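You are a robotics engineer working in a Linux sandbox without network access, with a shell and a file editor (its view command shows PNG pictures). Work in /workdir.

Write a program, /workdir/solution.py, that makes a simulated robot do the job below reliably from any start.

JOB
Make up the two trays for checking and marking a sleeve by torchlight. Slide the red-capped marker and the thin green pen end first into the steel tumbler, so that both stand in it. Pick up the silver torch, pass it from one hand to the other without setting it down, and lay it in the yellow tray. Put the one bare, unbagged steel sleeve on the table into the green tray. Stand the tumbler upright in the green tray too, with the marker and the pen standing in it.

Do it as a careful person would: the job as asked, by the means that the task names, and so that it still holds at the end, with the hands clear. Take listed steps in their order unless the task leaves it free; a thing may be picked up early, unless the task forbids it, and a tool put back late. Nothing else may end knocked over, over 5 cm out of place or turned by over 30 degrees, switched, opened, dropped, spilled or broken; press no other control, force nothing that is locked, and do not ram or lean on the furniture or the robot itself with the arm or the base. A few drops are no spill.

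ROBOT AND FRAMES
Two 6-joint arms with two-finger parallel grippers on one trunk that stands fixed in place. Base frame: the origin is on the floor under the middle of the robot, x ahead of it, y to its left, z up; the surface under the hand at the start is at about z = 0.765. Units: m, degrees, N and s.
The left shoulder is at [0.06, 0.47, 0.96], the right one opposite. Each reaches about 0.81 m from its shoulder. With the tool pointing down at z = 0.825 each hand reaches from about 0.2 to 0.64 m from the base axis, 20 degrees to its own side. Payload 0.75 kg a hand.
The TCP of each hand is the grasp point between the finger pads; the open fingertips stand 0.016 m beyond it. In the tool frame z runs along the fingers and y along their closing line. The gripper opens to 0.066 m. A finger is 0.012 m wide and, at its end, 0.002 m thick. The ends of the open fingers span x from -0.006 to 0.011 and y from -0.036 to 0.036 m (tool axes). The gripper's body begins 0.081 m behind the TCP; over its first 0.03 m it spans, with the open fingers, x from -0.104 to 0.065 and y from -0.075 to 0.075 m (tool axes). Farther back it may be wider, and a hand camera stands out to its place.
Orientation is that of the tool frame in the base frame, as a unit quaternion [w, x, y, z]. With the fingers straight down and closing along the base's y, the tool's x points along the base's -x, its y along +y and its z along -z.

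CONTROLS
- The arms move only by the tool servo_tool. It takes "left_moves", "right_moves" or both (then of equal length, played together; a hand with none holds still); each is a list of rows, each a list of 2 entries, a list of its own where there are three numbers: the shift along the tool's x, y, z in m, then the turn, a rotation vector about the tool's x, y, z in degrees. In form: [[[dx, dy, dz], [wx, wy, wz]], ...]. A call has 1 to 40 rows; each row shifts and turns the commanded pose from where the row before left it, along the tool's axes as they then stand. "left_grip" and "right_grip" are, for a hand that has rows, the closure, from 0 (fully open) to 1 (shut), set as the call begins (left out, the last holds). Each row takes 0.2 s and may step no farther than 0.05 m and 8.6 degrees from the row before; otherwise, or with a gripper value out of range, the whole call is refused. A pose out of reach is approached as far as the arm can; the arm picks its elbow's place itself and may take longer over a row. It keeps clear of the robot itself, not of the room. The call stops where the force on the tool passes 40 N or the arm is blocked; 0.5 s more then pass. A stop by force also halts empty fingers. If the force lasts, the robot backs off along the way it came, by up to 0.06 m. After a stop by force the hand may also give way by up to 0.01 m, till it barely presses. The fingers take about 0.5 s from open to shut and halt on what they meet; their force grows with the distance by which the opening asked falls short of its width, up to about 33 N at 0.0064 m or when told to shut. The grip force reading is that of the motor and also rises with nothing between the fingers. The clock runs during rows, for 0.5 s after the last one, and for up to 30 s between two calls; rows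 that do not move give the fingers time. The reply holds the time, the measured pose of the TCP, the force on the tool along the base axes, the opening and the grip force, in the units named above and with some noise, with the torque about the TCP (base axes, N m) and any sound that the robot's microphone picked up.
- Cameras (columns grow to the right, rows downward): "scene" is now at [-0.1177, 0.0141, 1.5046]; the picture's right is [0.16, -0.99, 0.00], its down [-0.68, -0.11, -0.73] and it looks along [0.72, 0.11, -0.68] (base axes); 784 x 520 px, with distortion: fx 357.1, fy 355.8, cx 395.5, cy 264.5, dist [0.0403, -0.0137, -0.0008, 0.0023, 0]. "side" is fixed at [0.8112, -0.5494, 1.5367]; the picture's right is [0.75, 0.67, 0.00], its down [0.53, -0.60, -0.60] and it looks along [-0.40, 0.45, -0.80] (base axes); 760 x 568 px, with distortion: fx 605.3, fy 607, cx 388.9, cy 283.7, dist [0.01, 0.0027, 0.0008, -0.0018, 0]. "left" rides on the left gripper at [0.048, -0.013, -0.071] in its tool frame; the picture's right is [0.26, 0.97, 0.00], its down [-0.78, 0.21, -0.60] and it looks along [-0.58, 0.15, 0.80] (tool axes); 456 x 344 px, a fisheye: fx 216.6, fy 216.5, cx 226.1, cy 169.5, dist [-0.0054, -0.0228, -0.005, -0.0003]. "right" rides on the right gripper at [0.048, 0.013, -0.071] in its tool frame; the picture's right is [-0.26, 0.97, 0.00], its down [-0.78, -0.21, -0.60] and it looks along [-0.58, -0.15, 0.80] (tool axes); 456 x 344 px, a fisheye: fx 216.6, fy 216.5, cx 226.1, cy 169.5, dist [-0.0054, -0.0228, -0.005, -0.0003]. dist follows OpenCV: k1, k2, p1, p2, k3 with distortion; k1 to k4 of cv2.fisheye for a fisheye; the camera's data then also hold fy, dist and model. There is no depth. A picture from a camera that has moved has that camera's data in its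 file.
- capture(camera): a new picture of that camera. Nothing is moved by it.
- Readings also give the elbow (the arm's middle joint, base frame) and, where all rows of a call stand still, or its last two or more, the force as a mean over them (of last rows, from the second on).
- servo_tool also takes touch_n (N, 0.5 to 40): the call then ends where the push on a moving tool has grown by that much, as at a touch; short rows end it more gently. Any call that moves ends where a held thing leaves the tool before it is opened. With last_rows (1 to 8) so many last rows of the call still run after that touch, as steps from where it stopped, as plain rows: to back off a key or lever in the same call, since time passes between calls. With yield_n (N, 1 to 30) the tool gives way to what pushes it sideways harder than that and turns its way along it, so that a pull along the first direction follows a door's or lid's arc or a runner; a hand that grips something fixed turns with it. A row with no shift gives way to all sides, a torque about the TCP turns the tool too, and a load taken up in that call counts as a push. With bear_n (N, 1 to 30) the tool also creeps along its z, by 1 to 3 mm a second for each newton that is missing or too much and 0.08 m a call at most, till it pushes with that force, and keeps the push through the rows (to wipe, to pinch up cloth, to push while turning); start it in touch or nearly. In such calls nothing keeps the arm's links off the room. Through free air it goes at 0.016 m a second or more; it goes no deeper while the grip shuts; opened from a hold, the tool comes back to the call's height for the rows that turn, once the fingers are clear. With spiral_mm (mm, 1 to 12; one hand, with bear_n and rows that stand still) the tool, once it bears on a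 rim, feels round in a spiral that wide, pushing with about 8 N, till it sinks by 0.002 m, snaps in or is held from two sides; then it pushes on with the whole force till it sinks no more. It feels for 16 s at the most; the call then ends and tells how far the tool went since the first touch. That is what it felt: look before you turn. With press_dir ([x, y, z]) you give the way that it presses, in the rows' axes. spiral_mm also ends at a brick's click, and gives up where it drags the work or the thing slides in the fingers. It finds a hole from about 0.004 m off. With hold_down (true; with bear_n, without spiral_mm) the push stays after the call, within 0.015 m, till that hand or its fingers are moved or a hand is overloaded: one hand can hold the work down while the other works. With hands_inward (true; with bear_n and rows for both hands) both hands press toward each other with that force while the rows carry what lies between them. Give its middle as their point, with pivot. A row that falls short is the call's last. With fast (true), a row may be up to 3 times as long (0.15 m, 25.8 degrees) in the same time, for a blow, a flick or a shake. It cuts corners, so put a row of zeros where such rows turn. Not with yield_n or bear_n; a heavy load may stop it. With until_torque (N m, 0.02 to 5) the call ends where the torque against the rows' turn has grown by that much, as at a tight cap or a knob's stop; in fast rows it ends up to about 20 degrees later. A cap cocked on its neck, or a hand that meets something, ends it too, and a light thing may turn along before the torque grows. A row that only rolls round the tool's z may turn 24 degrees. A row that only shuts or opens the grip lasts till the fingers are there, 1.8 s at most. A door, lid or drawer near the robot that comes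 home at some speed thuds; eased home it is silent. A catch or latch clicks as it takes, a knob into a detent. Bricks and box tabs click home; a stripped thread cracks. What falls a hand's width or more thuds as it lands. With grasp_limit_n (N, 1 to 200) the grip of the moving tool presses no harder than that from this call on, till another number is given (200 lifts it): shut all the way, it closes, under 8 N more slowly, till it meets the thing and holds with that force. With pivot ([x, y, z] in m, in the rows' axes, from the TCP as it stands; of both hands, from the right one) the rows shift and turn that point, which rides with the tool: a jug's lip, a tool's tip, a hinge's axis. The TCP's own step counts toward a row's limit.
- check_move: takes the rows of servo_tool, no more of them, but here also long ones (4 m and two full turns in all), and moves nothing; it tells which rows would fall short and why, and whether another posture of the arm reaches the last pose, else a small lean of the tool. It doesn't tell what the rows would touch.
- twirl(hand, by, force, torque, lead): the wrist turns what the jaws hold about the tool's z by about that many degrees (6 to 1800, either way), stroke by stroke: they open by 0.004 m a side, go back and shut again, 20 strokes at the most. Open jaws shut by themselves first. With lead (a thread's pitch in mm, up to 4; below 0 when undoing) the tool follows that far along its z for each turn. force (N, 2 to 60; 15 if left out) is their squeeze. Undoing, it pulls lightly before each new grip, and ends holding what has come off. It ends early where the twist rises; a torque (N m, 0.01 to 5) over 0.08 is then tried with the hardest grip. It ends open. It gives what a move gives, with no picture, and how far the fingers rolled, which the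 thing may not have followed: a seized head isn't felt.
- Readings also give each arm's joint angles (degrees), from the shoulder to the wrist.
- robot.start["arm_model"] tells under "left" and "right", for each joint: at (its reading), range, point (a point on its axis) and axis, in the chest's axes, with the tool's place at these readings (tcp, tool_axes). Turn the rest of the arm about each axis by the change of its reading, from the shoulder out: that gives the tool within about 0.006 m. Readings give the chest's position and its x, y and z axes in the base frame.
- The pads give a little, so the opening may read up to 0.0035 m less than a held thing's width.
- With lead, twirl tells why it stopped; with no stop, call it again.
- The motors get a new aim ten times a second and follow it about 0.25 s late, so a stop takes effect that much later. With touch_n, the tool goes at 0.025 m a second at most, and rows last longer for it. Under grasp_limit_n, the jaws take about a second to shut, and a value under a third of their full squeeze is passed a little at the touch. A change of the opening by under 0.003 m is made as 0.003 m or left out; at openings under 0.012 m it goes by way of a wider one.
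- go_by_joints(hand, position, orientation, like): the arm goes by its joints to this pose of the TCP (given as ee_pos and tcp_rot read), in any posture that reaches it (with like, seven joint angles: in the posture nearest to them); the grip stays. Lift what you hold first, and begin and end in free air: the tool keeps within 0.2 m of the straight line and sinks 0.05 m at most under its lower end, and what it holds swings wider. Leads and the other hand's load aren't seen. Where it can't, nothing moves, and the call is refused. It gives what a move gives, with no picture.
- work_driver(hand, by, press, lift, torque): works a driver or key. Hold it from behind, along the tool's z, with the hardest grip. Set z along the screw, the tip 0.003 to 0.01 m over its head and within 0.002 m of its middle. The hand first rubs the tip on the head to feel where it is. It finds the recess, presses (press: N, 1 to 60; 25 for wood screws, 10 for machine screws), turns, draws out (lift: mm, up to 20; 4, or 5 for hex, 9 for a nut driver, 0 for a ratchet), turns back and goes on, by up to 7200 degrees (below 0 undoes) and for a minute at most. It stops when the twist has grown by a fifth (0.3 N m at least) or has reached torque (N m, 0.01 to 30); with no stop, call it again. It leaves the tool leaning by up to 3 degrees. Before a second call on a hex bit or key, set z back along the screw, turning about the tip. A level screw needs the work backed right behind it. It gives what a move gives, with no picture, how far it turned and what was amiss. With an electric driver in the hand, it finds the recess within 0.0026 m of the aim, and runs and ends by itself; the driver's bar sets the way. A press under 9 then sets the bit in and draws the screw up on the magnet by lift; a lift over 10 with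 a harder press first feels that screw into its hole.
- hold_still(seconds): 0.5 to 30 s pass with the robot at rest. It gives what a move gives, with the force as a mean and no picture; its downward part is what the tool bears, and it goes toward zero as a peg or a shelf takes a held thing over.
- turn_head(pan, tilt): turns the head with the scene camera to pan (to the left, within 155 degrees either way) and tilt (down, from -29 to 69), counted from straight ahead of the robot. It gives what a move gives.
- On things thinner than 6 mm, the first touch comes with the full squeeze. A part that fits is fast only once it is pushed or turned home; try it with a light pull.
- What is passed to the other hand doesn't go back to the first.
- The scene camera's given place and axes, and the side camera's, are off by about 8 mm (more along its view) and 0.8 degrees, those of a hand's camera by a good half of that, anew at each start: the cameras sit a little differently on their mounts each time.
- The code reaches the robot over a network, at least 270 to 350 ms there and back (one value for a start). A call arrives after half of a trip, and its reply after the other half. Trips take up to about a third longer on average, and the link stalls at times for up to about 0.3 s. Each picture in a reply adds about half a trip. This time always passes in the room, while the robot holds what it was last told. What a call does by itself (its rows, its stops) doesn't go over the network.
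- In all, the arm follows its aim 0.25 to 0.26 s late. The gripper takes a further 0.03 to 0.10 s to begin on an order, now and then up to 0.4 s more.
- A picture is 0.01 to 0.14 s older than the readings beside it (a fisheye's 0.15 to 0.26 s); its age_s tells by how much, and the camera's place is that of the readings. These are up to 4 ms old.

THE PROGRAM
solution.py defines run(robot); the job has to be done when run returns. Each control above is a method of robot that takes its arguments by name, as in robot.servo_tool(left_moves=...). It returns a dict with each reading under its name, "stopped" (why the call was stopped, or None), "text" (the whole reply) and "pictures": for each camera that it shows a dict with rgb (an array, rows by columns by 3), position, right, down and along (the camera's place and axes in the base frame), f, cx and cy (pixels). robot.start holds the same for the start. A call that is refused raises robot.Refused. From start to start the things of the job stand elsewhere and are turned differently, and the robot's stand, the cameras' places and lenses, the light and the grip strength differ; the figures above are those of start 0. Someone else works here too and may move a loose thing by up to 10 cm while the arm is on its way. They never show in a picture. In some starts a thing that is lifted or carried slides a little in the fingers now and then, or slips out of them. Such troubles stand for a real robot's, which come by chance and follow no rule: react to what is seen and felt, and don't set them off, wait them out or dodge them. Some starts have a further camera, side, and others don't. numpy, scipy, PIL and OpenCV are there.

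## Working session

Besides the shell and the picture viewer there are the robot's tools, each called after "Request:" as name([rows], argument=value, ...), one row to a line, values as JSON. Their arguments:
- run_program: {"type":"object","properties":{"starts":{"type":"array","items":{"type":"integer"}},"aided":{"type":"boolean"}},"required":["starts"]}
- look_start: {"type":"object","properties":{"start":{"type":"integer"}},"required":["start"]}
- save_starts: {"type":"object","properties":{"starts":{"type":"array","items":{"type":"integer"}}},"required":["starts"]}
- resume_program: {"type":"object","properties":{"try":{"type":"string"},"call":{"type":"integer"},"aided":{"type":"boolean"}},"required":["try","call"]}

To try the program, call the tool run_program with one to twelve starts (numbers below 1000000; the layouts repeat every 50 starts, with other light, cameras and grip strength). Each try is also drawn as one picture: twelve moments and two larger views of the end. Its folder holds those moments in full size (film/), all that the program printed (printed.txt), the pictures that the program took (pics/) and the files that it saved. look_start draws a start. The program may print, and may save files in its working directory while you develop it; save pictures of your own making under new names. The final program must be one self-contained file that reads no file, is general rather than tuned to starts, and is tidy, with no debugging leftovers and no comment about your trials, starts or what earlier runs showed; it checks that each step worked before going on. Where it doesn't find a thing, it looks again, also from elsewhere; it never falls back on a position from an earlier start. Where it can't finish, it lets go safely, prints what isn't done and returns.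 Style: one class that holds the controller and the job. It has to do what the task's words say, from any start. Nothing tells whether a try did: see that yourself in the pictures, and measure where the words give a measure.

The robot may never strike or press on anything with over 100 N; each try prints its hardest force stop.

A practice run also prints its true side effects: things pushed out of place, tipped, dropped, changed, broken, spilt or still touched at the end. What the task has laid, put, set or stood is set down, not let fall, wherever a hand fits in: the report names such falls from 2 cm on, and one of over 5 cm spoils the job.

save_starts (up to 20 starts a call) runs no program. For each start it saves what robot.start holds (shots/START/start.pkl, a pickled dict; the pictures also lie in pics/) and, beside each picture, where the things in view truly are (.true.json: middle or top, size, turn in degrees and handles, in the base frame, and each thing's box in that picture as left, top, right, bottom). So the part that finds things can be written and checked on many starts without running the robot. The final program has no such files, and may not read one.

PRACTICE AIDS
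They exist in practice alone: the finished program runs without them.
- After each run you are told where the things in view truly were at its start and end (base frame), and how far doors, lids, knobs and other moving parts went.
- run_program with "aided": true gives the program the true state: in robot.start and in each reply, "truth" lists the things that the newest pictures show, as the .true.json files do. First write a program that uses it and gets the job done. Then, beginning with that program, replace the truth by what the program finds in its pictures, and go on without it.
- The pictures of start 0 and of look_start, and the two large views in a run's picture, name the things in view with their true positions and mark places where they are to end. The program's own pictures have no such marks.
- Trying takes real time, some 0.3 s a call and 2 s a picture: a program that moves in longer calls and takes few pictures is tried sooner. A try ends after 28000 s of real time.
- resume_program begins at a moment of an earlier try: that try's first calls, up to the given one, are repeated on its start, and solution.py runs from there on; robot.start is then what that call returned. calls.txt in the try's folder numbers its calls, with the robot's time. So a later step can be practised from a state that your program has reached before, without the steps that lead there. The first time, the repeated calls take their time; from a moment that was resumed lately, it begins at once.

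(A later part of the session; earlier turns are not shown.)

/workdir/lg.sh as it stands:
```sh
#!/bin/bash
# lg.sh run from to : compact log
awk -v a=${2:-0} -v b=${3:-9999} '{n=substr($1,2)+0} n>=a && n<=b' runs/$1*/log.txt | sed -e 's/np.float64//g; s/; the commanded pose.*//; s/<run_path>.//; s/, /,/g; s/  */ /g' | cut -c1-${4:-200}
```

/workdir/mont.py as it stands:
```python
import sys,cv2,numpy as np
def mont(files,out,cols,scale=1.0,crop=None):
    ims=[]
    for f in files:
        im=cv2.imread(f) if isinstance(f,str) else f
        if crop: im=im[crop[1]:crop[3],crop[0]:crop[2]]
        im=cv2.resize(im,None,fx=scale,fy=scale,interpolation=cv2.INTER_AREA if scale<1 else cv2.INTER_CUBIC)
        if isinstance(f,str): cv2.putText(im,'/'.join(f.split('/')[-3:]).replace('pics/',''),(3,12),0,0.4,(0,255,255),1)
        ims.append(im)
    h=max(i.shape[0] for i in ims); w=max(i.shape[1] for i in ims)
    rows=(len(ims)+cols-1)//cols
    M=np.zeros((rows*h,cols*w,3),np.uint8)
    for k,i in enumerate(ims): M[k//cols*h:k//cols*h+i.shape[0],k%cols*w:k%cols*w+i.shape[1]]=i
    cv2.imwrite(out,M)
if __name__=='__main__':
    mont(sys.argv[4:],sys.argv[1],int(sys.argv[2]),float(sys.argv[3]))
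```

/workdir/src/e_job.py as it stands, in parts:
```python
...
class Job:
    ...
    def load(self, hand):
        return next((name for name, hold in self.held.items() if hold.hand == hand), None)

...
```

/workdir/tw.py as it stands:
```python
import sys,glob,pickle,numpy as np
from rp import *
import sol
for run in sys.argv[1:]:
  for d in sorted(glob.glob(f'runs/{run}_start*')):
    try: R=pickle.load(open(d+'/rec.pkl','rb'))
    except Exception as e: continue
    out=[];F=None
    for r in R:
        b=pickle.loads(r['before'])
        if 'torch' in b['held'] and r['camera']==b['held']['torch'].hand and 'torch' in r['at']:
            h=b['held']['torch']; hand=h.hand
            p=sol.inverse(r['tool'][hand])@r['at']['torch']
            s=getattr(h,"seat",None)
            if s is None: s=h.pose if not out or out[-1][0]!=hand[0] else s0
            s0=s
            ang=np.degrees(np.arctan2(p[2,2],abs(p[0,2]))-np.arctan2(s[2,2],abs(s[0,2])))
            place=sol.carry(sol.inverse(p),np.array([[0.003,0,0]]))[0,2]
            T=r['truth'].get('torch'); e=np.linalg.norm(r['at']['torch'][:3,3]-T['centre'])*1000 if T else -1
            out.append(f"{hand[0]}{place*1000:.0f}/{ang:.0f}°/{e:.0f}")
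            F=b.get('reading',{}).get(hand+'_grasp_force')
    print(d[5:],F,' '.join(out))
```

```bash
cd /workdir; grep -n "RECOVER\|=====\|SWUNG" runs/023_start79/log.txt | cut -c1-200; n=$(grep "RECOVER.*torch and" runs/023_start79/log.txt | head -1 | sed 's/\[\([0-9]*\)\].*/\1/'); ./lg.sh 023_start79 $((n-6)) $((n+32)) 175 | grep -v "marker\|pen \|sleeve\|green tray\|tumbler"
```

```text
9:[4] ===== marker 63 21 10.6
49:[19] RECOVER the right hand does not see the marker and the tumbler as it expects
59:[23] SWUNG? marker True [0.91, -0.26, -0.31] [0.243, -0.447, 1.074] {'name': 'marker pen', 'centre': [0.282, -0.469, 1.047], 'size': [0.135, 0.02, 0.018], 'yaw': 1.0, 'tilt': 143, 'foot_top_z': [1.
124:[57] ===== pen 352 38 157.8
189:[84] ===== torch 457 45 222.9
264:[112] RECOVER the right hand does not see the torch and the yellow tray as it expects
274:[116] SWUNG? torch True [-0.31, -0.01, -0.95] [0.258, -0.481, 1.04] {'name': 'torch', 'centre': [0.253, -0.468, 1.046], 'size': [0.167, 0.044, 0.044], 'yaw': -156.0, 'tilt': 99, 'foot_top_z': [0.9
282:[123] RECOVER the torch has not come down where it should
342:[150] ===== sleeve 769 68 388.4
404:[173] ===== tumbler 868 74 438.0
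447:[187] RECOVER the left hand was stopped in row 3 (left hand): the force on the tool passed its limit at 40 N (the readings are from after the stop); the commanded pose is now the measured one
[106] slide left [0.358,-0.06,0.868] err [2.8,0.1,-0.7] [-0.2,-0.2,0.0] q [-49.0,39.0,94.0,-107.0,37.0,42.0] F [10.5,-15.7,-9.7] w 0.066 0.0
[107] travel left [0.28,0.47,1.06] err [-4.4,0.5,8.3] [-0.4,-1.3,0.1] q [1.0,-29.0,116.0,-2.0,91.0,4.0] F [11.3,-0.3,3.6] w 0.066 0.1
[108] LOOK right () d [0.9,-0.9,2.0] e [0.4,-2.7,0.1]
[108] torch ok [(0.65,0.46,0.8),(0.63,0.48,0.4)] est-true [2.1,-5.0,4.7] tilt 64 held [24.6,-0.2,4.9] axis [0.977,-0.002,0.215]
[109] travel right [0.452,-0.357,0.854] err [-2.3,-2.2,3.7] [0.1,0.4,-0.2] q [-6.0,28.0,108.0,55.0,68.0,43.0] F [-12.4,-1.6,7.3] w 0.0255 28.2
[110] LOOK right ('yellow tray','torch') d [-0.5,-1.6,1.0] e [-0.5,-2.6,0.3]
[110] yellow tray MISS [(0.42,0.7,0.8),(0.37,0.59,0.8),(0.27,0.74,0.3),(0.11,0.67,0.9)] est-true [7.9,-3.8,0.5] tilt 0
[110] torch MISS [(-0.07,0.45,0.8),(0.5,0.34,2.9)] est-true [-4.7,-6.8,24.2] tilt 95 held [24.6,-0.2,4.9] axis [0.977,-0.002,0.215]
[111] travel right [0.572,-0.317,0.854] err [-4.5,2.6,-8.2] [-0.1,0.5,1.5] q [6.0,41.0,75.0,34.0,65.0,73.0] F [-21.2,-4.1,1.8] w 0.0234 27.4
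[112] LOOK right ('yellow tray','torch') d [1.2,-1.5,3.0] e [-0.1,-2.3,1.0]
[112] yellow tray MISS [(-0.16,0.42,0.0),(0.27,0.21,0.1),(0.26,0.21,0.3),(0.24,0.27,2.1)] est-true [-68.1,-37.8,-0.5] tilt 0
[112] torch MISS [(0.19,0.43,0.5),(0.36,0.42,2.1)] est-true [-0.4,-9.9,14.7] tilt 98 held [24.6,-0.2,4.9] axis [0.977,-0.002,0.215]
[112] RECOVER the right hand does not see the torch and the yellow tray as it expects
[113] slide right [0.568,-0.314,0.946] err [2.8,-1.2,-4.4] [-0.3,0.7,-1.1] q [6.0,35.0,67.0,30.0,77.0,83.0] F [-1.4,0.8,-11.7] w 0.0231 27.9
[114] travel right [0.28,-0.47,1.06] err [-3.7,0.2,6.8] [0.3,-2.0,-0.5] q [-0.0,-28.0,115.0,0.0,92.0,2.0] F [11.9,0.3,3.4] w 0.0231 28.3
[115] LOOK scene ('yellow tray',) d [-14.2,-0.3,3.3] e [-0.0,-0.8,-0.6]
[115] yellow tray ok [(-0.26,1.0,0.7),(0.81,1.0,2.6),(0.81,1.0,2.5),(0.81,1.0,0.2)] 
[116] SWUNG? torch True [-0.31,-0.01,-0.95] [0.258,-0.481,1.04] {'name': 'torch','centre': [0.253,-0.468,1.046],'size': [0.167,0.044,0.044],'yaw': -156.0,'tilt': 99,'foot_top_
[117] travel right [0.388,-0.45,0.926] err [-2.3,0.6,-6.6] [0.1,0.9,0.1] q [4.0,1.0,116.0,0.0,64.0,6.0] F [-1.3,-1.0,3.8] w 0.0231 28.0
[118] slide right [0.388,-0.45,0.876] err [1.7,0.7,1.3] [0.2,0.1,-0.0] q [4.0,6.0,120.0,0.0,55.0,6.0] F [2.7,1.7,4.8] w 0.0231 28.5
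[119] slide right [0.408,-0.45,0.869] err [-0.4,0.4,0.8] [0.0,-0.1,0.1] q [3.0,10.0,116.0,-0.0,55.0,5.0] F [-13.8,0.2,2.6] w 0.0231 28.1
[120] slide right [0.439,-0.45,0.848] err [1.1,-1.1,1.1] [-0.3,-0.4,0.2] q [3.0,17.0,111.0,-0.0,53.0,5.0] F [-12.5,-0.6,4.6] w 0.0222 27.9
[121] slide right [0.462,-0.45,0.818] err [-1.3,0.3,-1.2] [0.0,0.2,0.2] q [3.0,24.0,106.0,-0.0,51.0,5.0] F [-13.5,-1.6,3.8] w 0.0218 27.7
[122] slide right [0.474,-0.45,0.778] err [-0.8,-0.3,5.1] [0.0,0.1,-0.0] q [3.0,30.0,104.0,-0.0,47.0,5.0] F [-24.2,-2.5,17.3] w 0.0217 27.9
[123] pressed right [0.474,-0.45,0.781] err [-0.8,-0.2,2.2] [0.0,0.1,0.1] q [3.0,30.0,104.0,-0.0,47.0,5.0] F [-13.6,-1.3,8.8] w 0.0217 28.2
[123] RECOVER the torch has not come down where it should
[124] grip right 0.042 -> 0.0413 0.2 F [-12.7,-2.6,6.4]
[125] slide right [0.473,-0.453,0.833] err [-0.5,2.4,-2.3] [0.4,0.3,0.0] q [3.0,24.0,103.0,0.0,55.0,5.0] F [-2.4,-0.5,-9.7] w 0.0417 0.1
[126] travel right [0.28,-0.47,1.06] err [-1.4,-0.7,4.7] [-0.3,-1.2,0.2] q [0.0,-27.0,115.0,-0.0,92.0,2.0] F [12.3,0.7,5.1] w 0.0417 0.0
[127] grip right 0.066 -> 0.0657 0.1 F [11.3,-0.4,5.7]
[128] LOOK scene ('torch','yellow tray') d [-12.6,-0.6,4.0] e [-0.1,-0.8,-0.5]
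[128] yellow tray ok [(0.81,1.0,0.4)] 
[128] torch ok [(0.29,1.0,3.9)] est-true [8.0,-7.0,0.7] tilt 108
[128] plan_pick right torch yellow tray (3.46,'gap',0.04,'z',[-0.29,-0.0,-0.96],'x',[-0.96,-0.01,0.29])
[128] plan_pick right torch yellow tray (3.46,'gap',0.04,'z',[-0.29,-0.0,-0.96],'x',[-0.96,-0.01,0.29])
[129] travel right [0.47,-0.451,0.929] err [-1.9,2.2,-8.4] [0.1,1.1,-0.1] q [3.0,27.0,81.0,1.0,91.0,5.0] F [-18.1,-1.6,-2.1] w 0.0657 0.1
[130] LOOK right ('torch',) d [3.1,-2.2,2.9] e [0.7,-1.6,2.1]
[130] torch ok [(0.3,1.0,1.6)] est-true [5.7,-5.5,0.7] tilt 108
[130] plan_pick right torch yellow tray (3.22,'gap',0.04,'z',[-0.29,0.0,-0.96],'x',[-0.96,0.01,0.29])
[131] travel right [0.443,-0.45,0.848] err [1.6,-0.1,1.8] [-0.1,0.2,0.2] q [3.0,28.0,95.0,1.0,76.0,5.0] F [4.2,-1.8,5.5] w 0.0657 0.0
[132] LOOK right ('torch',) d [3.1,-2.1,2.2] e [0.6,-1.8,2.2]
[132] torch ok [(0.37,0.92,0.8)] est-true [5.9,-5.3,0.7] tilt 108
[132] plan_pick right torch yellow tray (3.11,'gap',0.04,'z',[-0.29,0.01,-0.96],'x',[-0.96,0.02,0.29])
[133] slide right [0.435,-0.449,0.819] err [0.8,0.2,-0.8] [0.1,-0.1,0.2] q [3.0,30.0,98.0,1.0,70.0,5.0] F [4.2,1.0,6.3] w 0.0396 0.1
[134] slide right [0.424,-0.449,0.785] err [-0.5,-0.4,0.2] [0.2,-0.1,-0.0] q [3.0,32.0,102.0,2.0,64.0,5.0] F [4.4,0.3,5.9] w 0.0396 0.0
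[134] pressed right [0.424,-0.449,0.785] err [-0.5,-0.4,0.2] [0.2,-0.1,-0.0] q [3.0,32.0,102.0,2.0,64.0,5.0] F [4.4,0.3,5.9] w 0.0396 0.0
[135] grip right 0 -> 0.0263 28.2 F [-0.2,-1.4,6.6]
[136] slide right [0.424,-0.449,0.835] err [-1.8,0.0,-2.8] [-0.1,0.5,0.0] q [3.0,26.0,101.0,1.0,71.0,6.0] F [-3.0,-1.2,-12.1] w 0.0263 28.3
[137] LOOK right () d [3.1,-2.0,2.0] e [0.7,-1.8,2.2]
[137] torch ok [(0.39,0.79,1.5),(0.44,0.76,1.0)] est-true [7.6,-5.7,2.4] tilt 108 held [-12.0,-0.1,-4.8] axis [0.965,0.016,0.261]
[138] travel right [0.706,-0.289,0.864] err [-0.4,-1.5,-4.3] [-0.3,0.4,-0.0] q [9.0,55.0,49.0,31.0,51.0,93.0] F [-30.7,-5.1,0.2] w 0.026 27.5
[139] LOOK right ('yellow tray','torch') d [6.7,-4.2,3.1] e [-1.2,-2.9,1.1]
[139] yellow tray ok [(0.57,0.32,2.1)] est-true [10.4,-4.5,0.5] tilt 0
[139] torch ok [(0.36,0.79,2.0),(0.36,0.77,0.8)] est-true [2.1,-7.1,-0.6] tilt 89 held [-12.7,-0.8,-6.9] axis [0.967,-0.002,0.255]
[140] travel right [0.663,-0.207,0.863] err [-1.3,-0.1,-8.1] [0.0,0.9,0.1] q [18.0,49.0,61.0,29.0,41.0,101.0] F [29.5,8.1,-7.6] w 0.026 28.0
[141] GONE? yellow tray False 0.22 []
[142] slide right [0.663,-0.207,0.821] err [0.6,2.3,10.2] [0.2,-0.5,0.2] q [19.0,51.0,63.0,32.0,37.0,97.0] F [2.1,0.4,3.9] w 0.026 27.8
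[143] slide right [0.66,-0.232,0.819] err [-1.0,-1.4,-9.5] [-0.2,0.0,-0.1] q [16.0,50.0,68.0,36.0,35.0,90.0] F [26.0,7.5,-10.7] w 0.026 27.8
[144] slide right [0.661,-0.225,0.783] err [1.9,0.0,9.4] [0.1,-0.6,-0.3] q [21.0,55.0,58.0,9.0,40.0,112.0] F [-25.3,-10.5,1.3] w 0.026 28.1
```

```bash
cd /workdir && ./lg.sh 023_start79 99 105 175 | grep -v "marker\|pen \|sleeve\|green tray\|tumbler"; python tw.py 023; cat > t1.py <<'EOF'
from rp import *
R={r['n']:r for r in pickle.load(open('runs/023_start79/rec.pkl','rb'))}
np.set_printoptions(precision=3,suppress=True)
for n in (108,110,112):
    r=R[n]; print(n,'true',r['truth'].get('torch')); print(' est',r['at']['torch'][:3,3],r['at']['torch'][:3,2]); print(r['tool']['right'][:3])
EOF
python t1.py; python mont.py v/a.png 3 0.7 runs/023_start79/o{101,108,110}_right.jpg runs/023_start79/o0{17,19}_right.jpg  runs/023_start79/o023_scene.jpg
```

```text
[99] LOOK right ('torch',) d [-0.1,-0.7,1.7] e [0.5,-2.8,0.0]
[99] torch ok [(0.54,0.89,3.0)] est-true [0.9,-2.6,3.3] tilt 64 held [-10.0,-0.0,-5.3] axis [1.0,-0.002,-0.017]
[99] plan_pick right torch yellow tray (5.05,'gap',0.042,'z',[-0.25,0.71,-0.65],'x',[-0.97,-0.18,0.18])
[100] grip right 0.042 -> 0.0419 0.1 F [-14.1,-5.9,1.4]
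[101] travel right [0.412,-0.168,0.888] err [-1.3,-0.7,-0.6] [-0.1,0.1,-0.2] q [22.0,29.0,98.0,56.0,67.0,-12.0] F [-15.6,-4.1,1.3] w 0.0419 0.0
[102] slide right [0.403,-0.143,0.865] err [0.7,-0.2,0.8] [0.0,-0.1,0.1] q [25.0,32.0,98.0,58.0,64.0,-14.0] F [-12.5,-5.9,4.1] w 0.0419 0.2
[103] slide right [0.394,-0.118,0.842] err [-0.4,-0.1,0.8] [0.0,-0.1,0.1] q [28.0,35.0,97.0,61.0,60.0,-15.0] F [-10.9,-7.0,4.7] w 0.0419 0.0
[103] pressed right [0.394,-0.118,0.842] err [-0.4,-0.1,0.8] [0.0,-0.1,0.1] q [28.0,35.0,97.0,61.0,60.0,-15.0] F [-10.9,-7.0,4.7] w 0.0419 0.0
[104] grip right 0 -> 0.0279 27.9 F [-14.8,-9.5,3.8]
[105] grip left 0.066 -> 0.066 0.0 F [-7.1,9.3,3.8]
023_start77 33.0 l14/0°/4 l14/-0°/1 r-24/-1°/4 r-23/-3°/7
023_start78 33.1 l17/-0°/3 l13/-1°/7 r-20/-0°/4 r-21/-1°/7
023_start79 27.5 l15/1°/1 l13/-1°/12 r-22/-2°/7 r-22/-2°/26 r-22/-2°/18 r16/1°/10 r17/1°/7
023_start80 33.0 l14/1°/3 l14/1°/7 r-20/0°/6 r-18/-2°/7
023_start81 30.9 l13/0°/3 l18/0°/5 r-20/-3°/5 r-20/-2°/6
023_start82 19.4 l13/2°/2 l20/5°/3 r-21/2°/8 r-23/-1°/11
023_start83 25.7 l12/0°/4 l14/2°/4 r-23/1°/5 r-23/0°/6
023_start85 32.9 l13/0°/4 l13/1°/3 r-22/-3°/3 r-22/-3°/7
023_start86 23.3 l11/0°/7 l13/1°/2 r-29/4°/6 r-24/-0°/5
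023_start87 32.8 l14/0°/4 l14/0°/7 r-13/-2°/4 r-12/-3°/9
023_start88 32.5 l11/0°/1 l11/1°/4 r-25/-1°/4 r-24/-1°/6
023_start89 29.0 l15/2°/3 l14/-1°/8 r-23/2°/6 r-21/1°/7
108 true {'name': 'torch', 'centre': [0.369, -0.114, 0.836], 'size': [0.167, 0.044, 0.044], 'yaw': -177.0, 'tilt': 64, 'foot_top_z': [0.803, 0.87], 'handles': [[0.392, -0.116, 0.835]]}
 est [ 0.371 -0.119  0.841] [-0.999 -0.026  0.028]
[[-0.968  0.005 -0.253  0.396]
 [-0.182  0.678  0.712 -0.118]
 [ 0.175  0.735 -0.655  0.84 ]]
110 true {'name': 'torch', 'centre': [0.451, -0.333, 0.849], 'size': [0.167, 0.044, 0.044], 'yaw': 92.0, 'tilt': 95, 'foot_top_z': [0.762, 0.936], 'handles': [[0.446, -0.343, 0.87]]}
 est [ 0.446 -0.34   0.873] [-0.156  0.783  0.602]
[[-0.154  0.988 -0.017  0.45 ]
 [ 0.634  0.112  0.765 -0.359]
 [ 0.758  0.107 -0.643  0.858]]
112 true {'name': 'torch', 'centre': [0.564, -0.281, 0.839], 'size': [0.167, 0.044, 0.044], 'yaw': 103.0, 'tilt': 98, 'foot_top_z': [0.765, 0.914], 'handles': [[0.563, -0.299, 0.855]]}
 est [ 0.564 -0.291  0.854] [-0.167  0.942  0.292]
[[-0.174  0.984  0.022  0.568]
 [ 0.854  0.14   0.501 -0.314]
 [ 0.49   0.106 -0.865  0.846]][ WARN:0@0.006] global loadsave.cpp:275 findDecoder imread_('runs/023_start79/o101_right.jpg'): can't open/read file: check file path/integrity
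Traceback (most recent call last):
  File "/workdir/mont.py", line 16, in <module>
    mont(sys.argv[4:],sys.argv[1],int(sys.argv[2]),float(sys.argv[3]))
    ~~~~^^^^^^^^^^^^^^^^^^^^^^^^^^^^^^^^^^^^^^^^^^^^^^^^^^^^^^^^^^^^^^
  File "/workdir/mont.py", line 7, in mont
    im=cv2.resize(im,None,fx=scale,fy=scale,interpolation=cv2.INTER_AREA if scale<1 else cv2.INTER_CUBIC)
cv2.error: OpenCV(4.12.0) /io/opencv/modules/imgproc/src/resize.cpp:4208: error: (-215:Assertion failed) !ssize.empty() in function 'resize'
```

View /workdir/v/a.png

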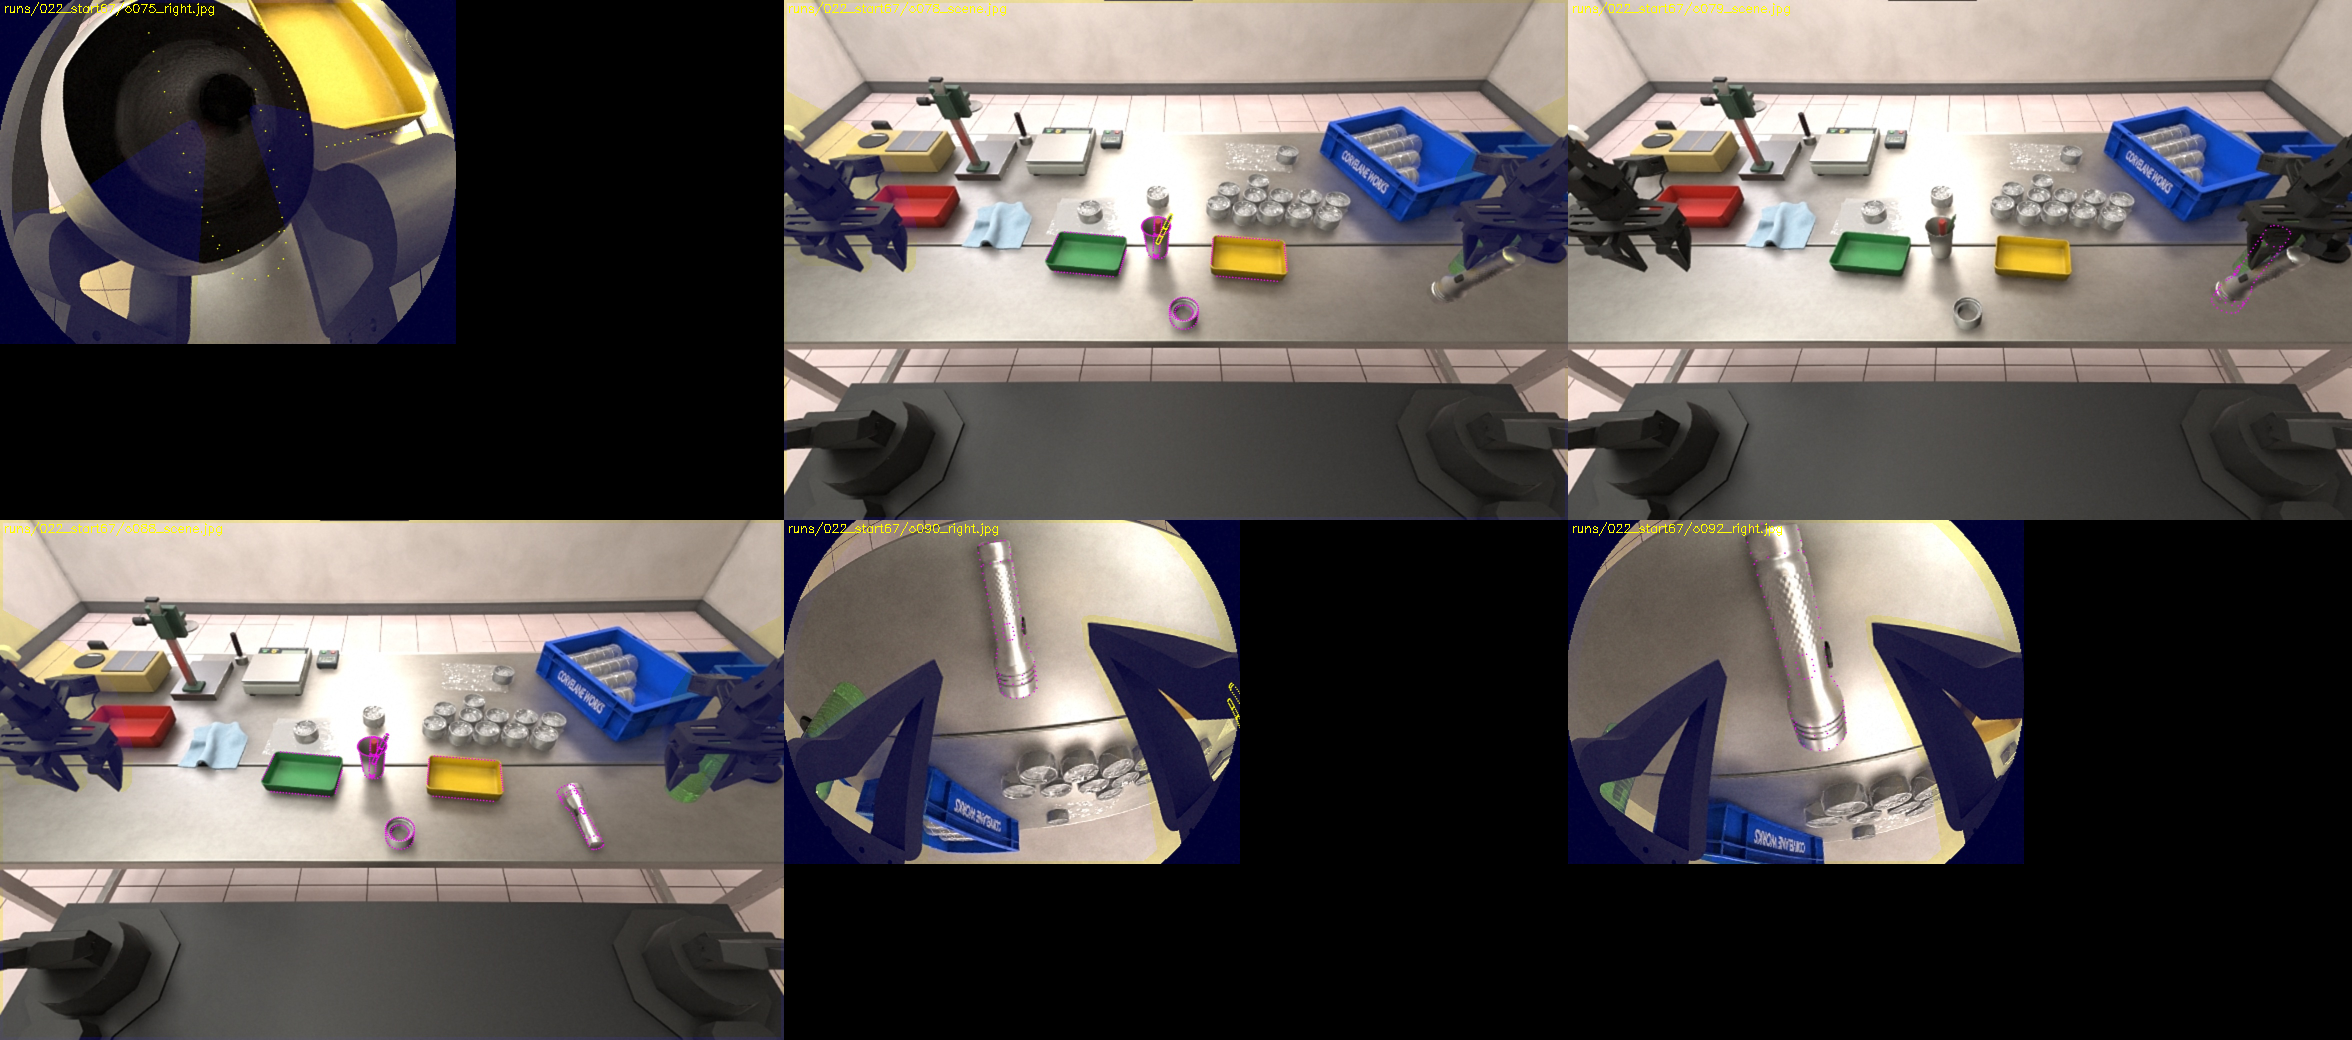

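```bash
cd /workdir && ./lg.sh 023_start79 9 24 200 | grep -v "torch\|pen \|sleeve\|tray"; python mont.py v/a.png 3 0.6 runs/023_start79/o{108,110}_right.jpg runs/023_start79/o0{15,17,19}_right.jpg  runs/023_start79/o023_scene.jpg; grep -h "grip right 0 -> 0.02[2-9]" runs/02[03]*/log.txt | awk '{printf "%s ",$6}'
```

```text
[9] LOOK right ('marker',) d [3.8,-1.9,-2.5] e [-0.6,-2.3,1.3]
[9] marker ok [(0.61,1.0,1.4)] est-true [5.5,1.4,0.0] tilt 0
[9] plan_pick right marker tumbler (2.9,'gap',0.044,'z',[0.06,0.3,-0.95],'x',[0.2,0.93,0.31])
[10] slide right [0.335,-0.201,0.815] err [-0.7,-1.0,0.5] [0.4,-0.0,0.1] q [38.0,15.0,124.0,25.0,30.0,122.0] F [-8.9,-8.6,1.1] w 0.0439 0.0
[11] slide right [0.337,-0.19,0.779] err [5.5,3.9,2.8] [0.7,-0.9,-0.4] q [40.0,22.0,121.0,28.0,24.0,119.0] F [-1.3,-1.1,3.3] w 0.0439 0.0
[11] pressed right [0.337,-0.191,0.782] err [5.7,4.8,-0.1] [0.7,-0.9,-0.4] q [40.0,22.0,121.0,28.0,24.0,119.0] F [-1.3,-1.1,3.3] w 0.0439 0.0
[12] grip right 0 -> 0.0157 28.1 F [-6.3,-3.2,5.4]
[13] slide right [0.339,-0.185,0.83] err [-2.1,-3.6,-2.4] [-0.5,0.4,0.2] q [40.0,15.0,121.0,21.0,33.0,128.0] F [-1.5,-1.0,-10.6] w 0.0156 27.9
[14] LOOK right () d [3.7,0.1,-1.0] e [0.3,-1.6,2.0]
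[14] marker MISS [(0.25,0.47,5.1),(0.67,0.73,4.1)] est-true [13.2,47.6,9.6] tilt 137 held [44.4,-0.0,22.8] axis [-0.951,0.0,-0.309]
[16] travel right [0.466,-0.119,0.918] err [0.1,-1.7,-2.4] [-0.5,0.2,0.1] q [23.0,30.0,96.0,76.0,57.0,-113.0] F [-11.9,-4.5,2.3] w 0.0155 27.7
[17] LOOK right ('tumbler','marker') d [3.4,-0.6,-0.4] e [-0.4,-2.6,0.5]
[17] marker MISS [(0.13,0.46,4.0),(0.6,0.72,4.5)] est-true [4.5,-21.2,-44.2] tilt 116 held [44.4,-0.0,22.8] axis [-0.951,0.0,-0.309]
[17] tumbler ok [(0.72,0.95,1.4)] est-true [1.4,-2.2,-0.5] tilt 0
[18] travel right [0.426,-0.079,0.998] err [0.2,-0.8,-3.0] [0.1,0.1,-0.1] q [35.0,20.0,85.0,41.0,57.0,-70.0] F [-1.1,-1.0,-9.4] w 0.0155 28.1
[19] LOOK right ('tumbler','marker') d [3.1,-0.6,2.7] e [0.6,-2.3,1.1]
[19] marker MISS [(0.17,0.46,5.1),(0.53,0.74,4.2)] est-true [3.8,-36.0,-33.7] tilt 129 held [44.4,-0.0,22.8] axis [-0.951,0.0,-0.309]
[19] tumbler ok [(0.77,0.91,1.0)] est-true [0.7,-2.0,-0.5] tilt 0
[19] RECOVER the right hand does not see the marker and the tumbler as it expects
[20] slide right [0.426,-0.081,1.024] err [-1.0,0.5,0.2] [0.1,-0.1,-0.0] q [35.0,19.0,82.0,39.0,60.0,-66.0] F [-2.0,-1.2,-9.5] w 0.0155 28.6
[21] travel right [0.28,-0.47,1.06] err [-1.2,-0.1,7.1] [0.1,-1.2,-0.1] q [0.0,-27.0,115.0,-0.0,92.0,3.0] F [11.7,1.4,5.2] w 0.0155 28.0
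[22] LOOK scene ('tumbler',) d [-9.2,0.6,8.1] e [0.1,-0.3,-0.7]
[22] tumbler ok [(0.68,1.0,1.0)] est-true [2.0,0.7,-0.5] tilt 0
[23] SWUNG? marker True [0.91,-0.26,-0.31] [0.243,-0.447,1.074] {'name': 'marker pen','centre': [0.282,-0.469,1.047],'size': [0.135,0.02,0.018],'yaw': 1.0,'tilt': 143,'foot_top_z': [1.028,1.065]}
[24] travel right [0.426,-0.45,0.838] err [-0.2,1.1,-5.4] [-0.1,0.4,0.1] q [3.0,17.0,114.0,-0.0,50.0,6.0] F [-4.6,-1.5,4.1] w 0.0155 28.2
0.0258 0.027 0.0267 0.0278 0.0271 0.0279 0.0264 0.0265 0.0265 0.027 0.027 0.0288 0.0265 0.0268 0.0279 0.0263 0.026 0.0278 0.028 0.0269 0.0266 0.0269 0.0277 0.0267 0.0269 [ WARN:0@0.021] global loadsave.cpp:275 findDecoder imread_('runs/023_start79/o015_right.jpg'): can't open/read file: check file path/integrity
Traceback (most recent call last):
  File "/workdir/mont.py", line 16, in <module>
    mont(sys.argv[4:],sys.argv[1],int(sys.argv[2]),float(sys.argv[3]))
    ~~~~^^^^^^^^^^^^^^^^^^^^^^^^^^^^^^^^^^^^^^^^^^^^^^^^^^^^^^^^^^^^^^
  File "/workdir/mont.py", line 7, in mont
    im=cv2.resize(im,None,fx=scale,fy=scale,interpolation=cv2.INTER_AREA if scale<1 else cv2.INTER_CUBIC)
cv2.error: OpenCV(4.12.0) /io/opencv/modules/imgproc/src/resize.cpp:4208: error: (-215:Assertion failed) !ssize.empty() in function 'resize'
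```

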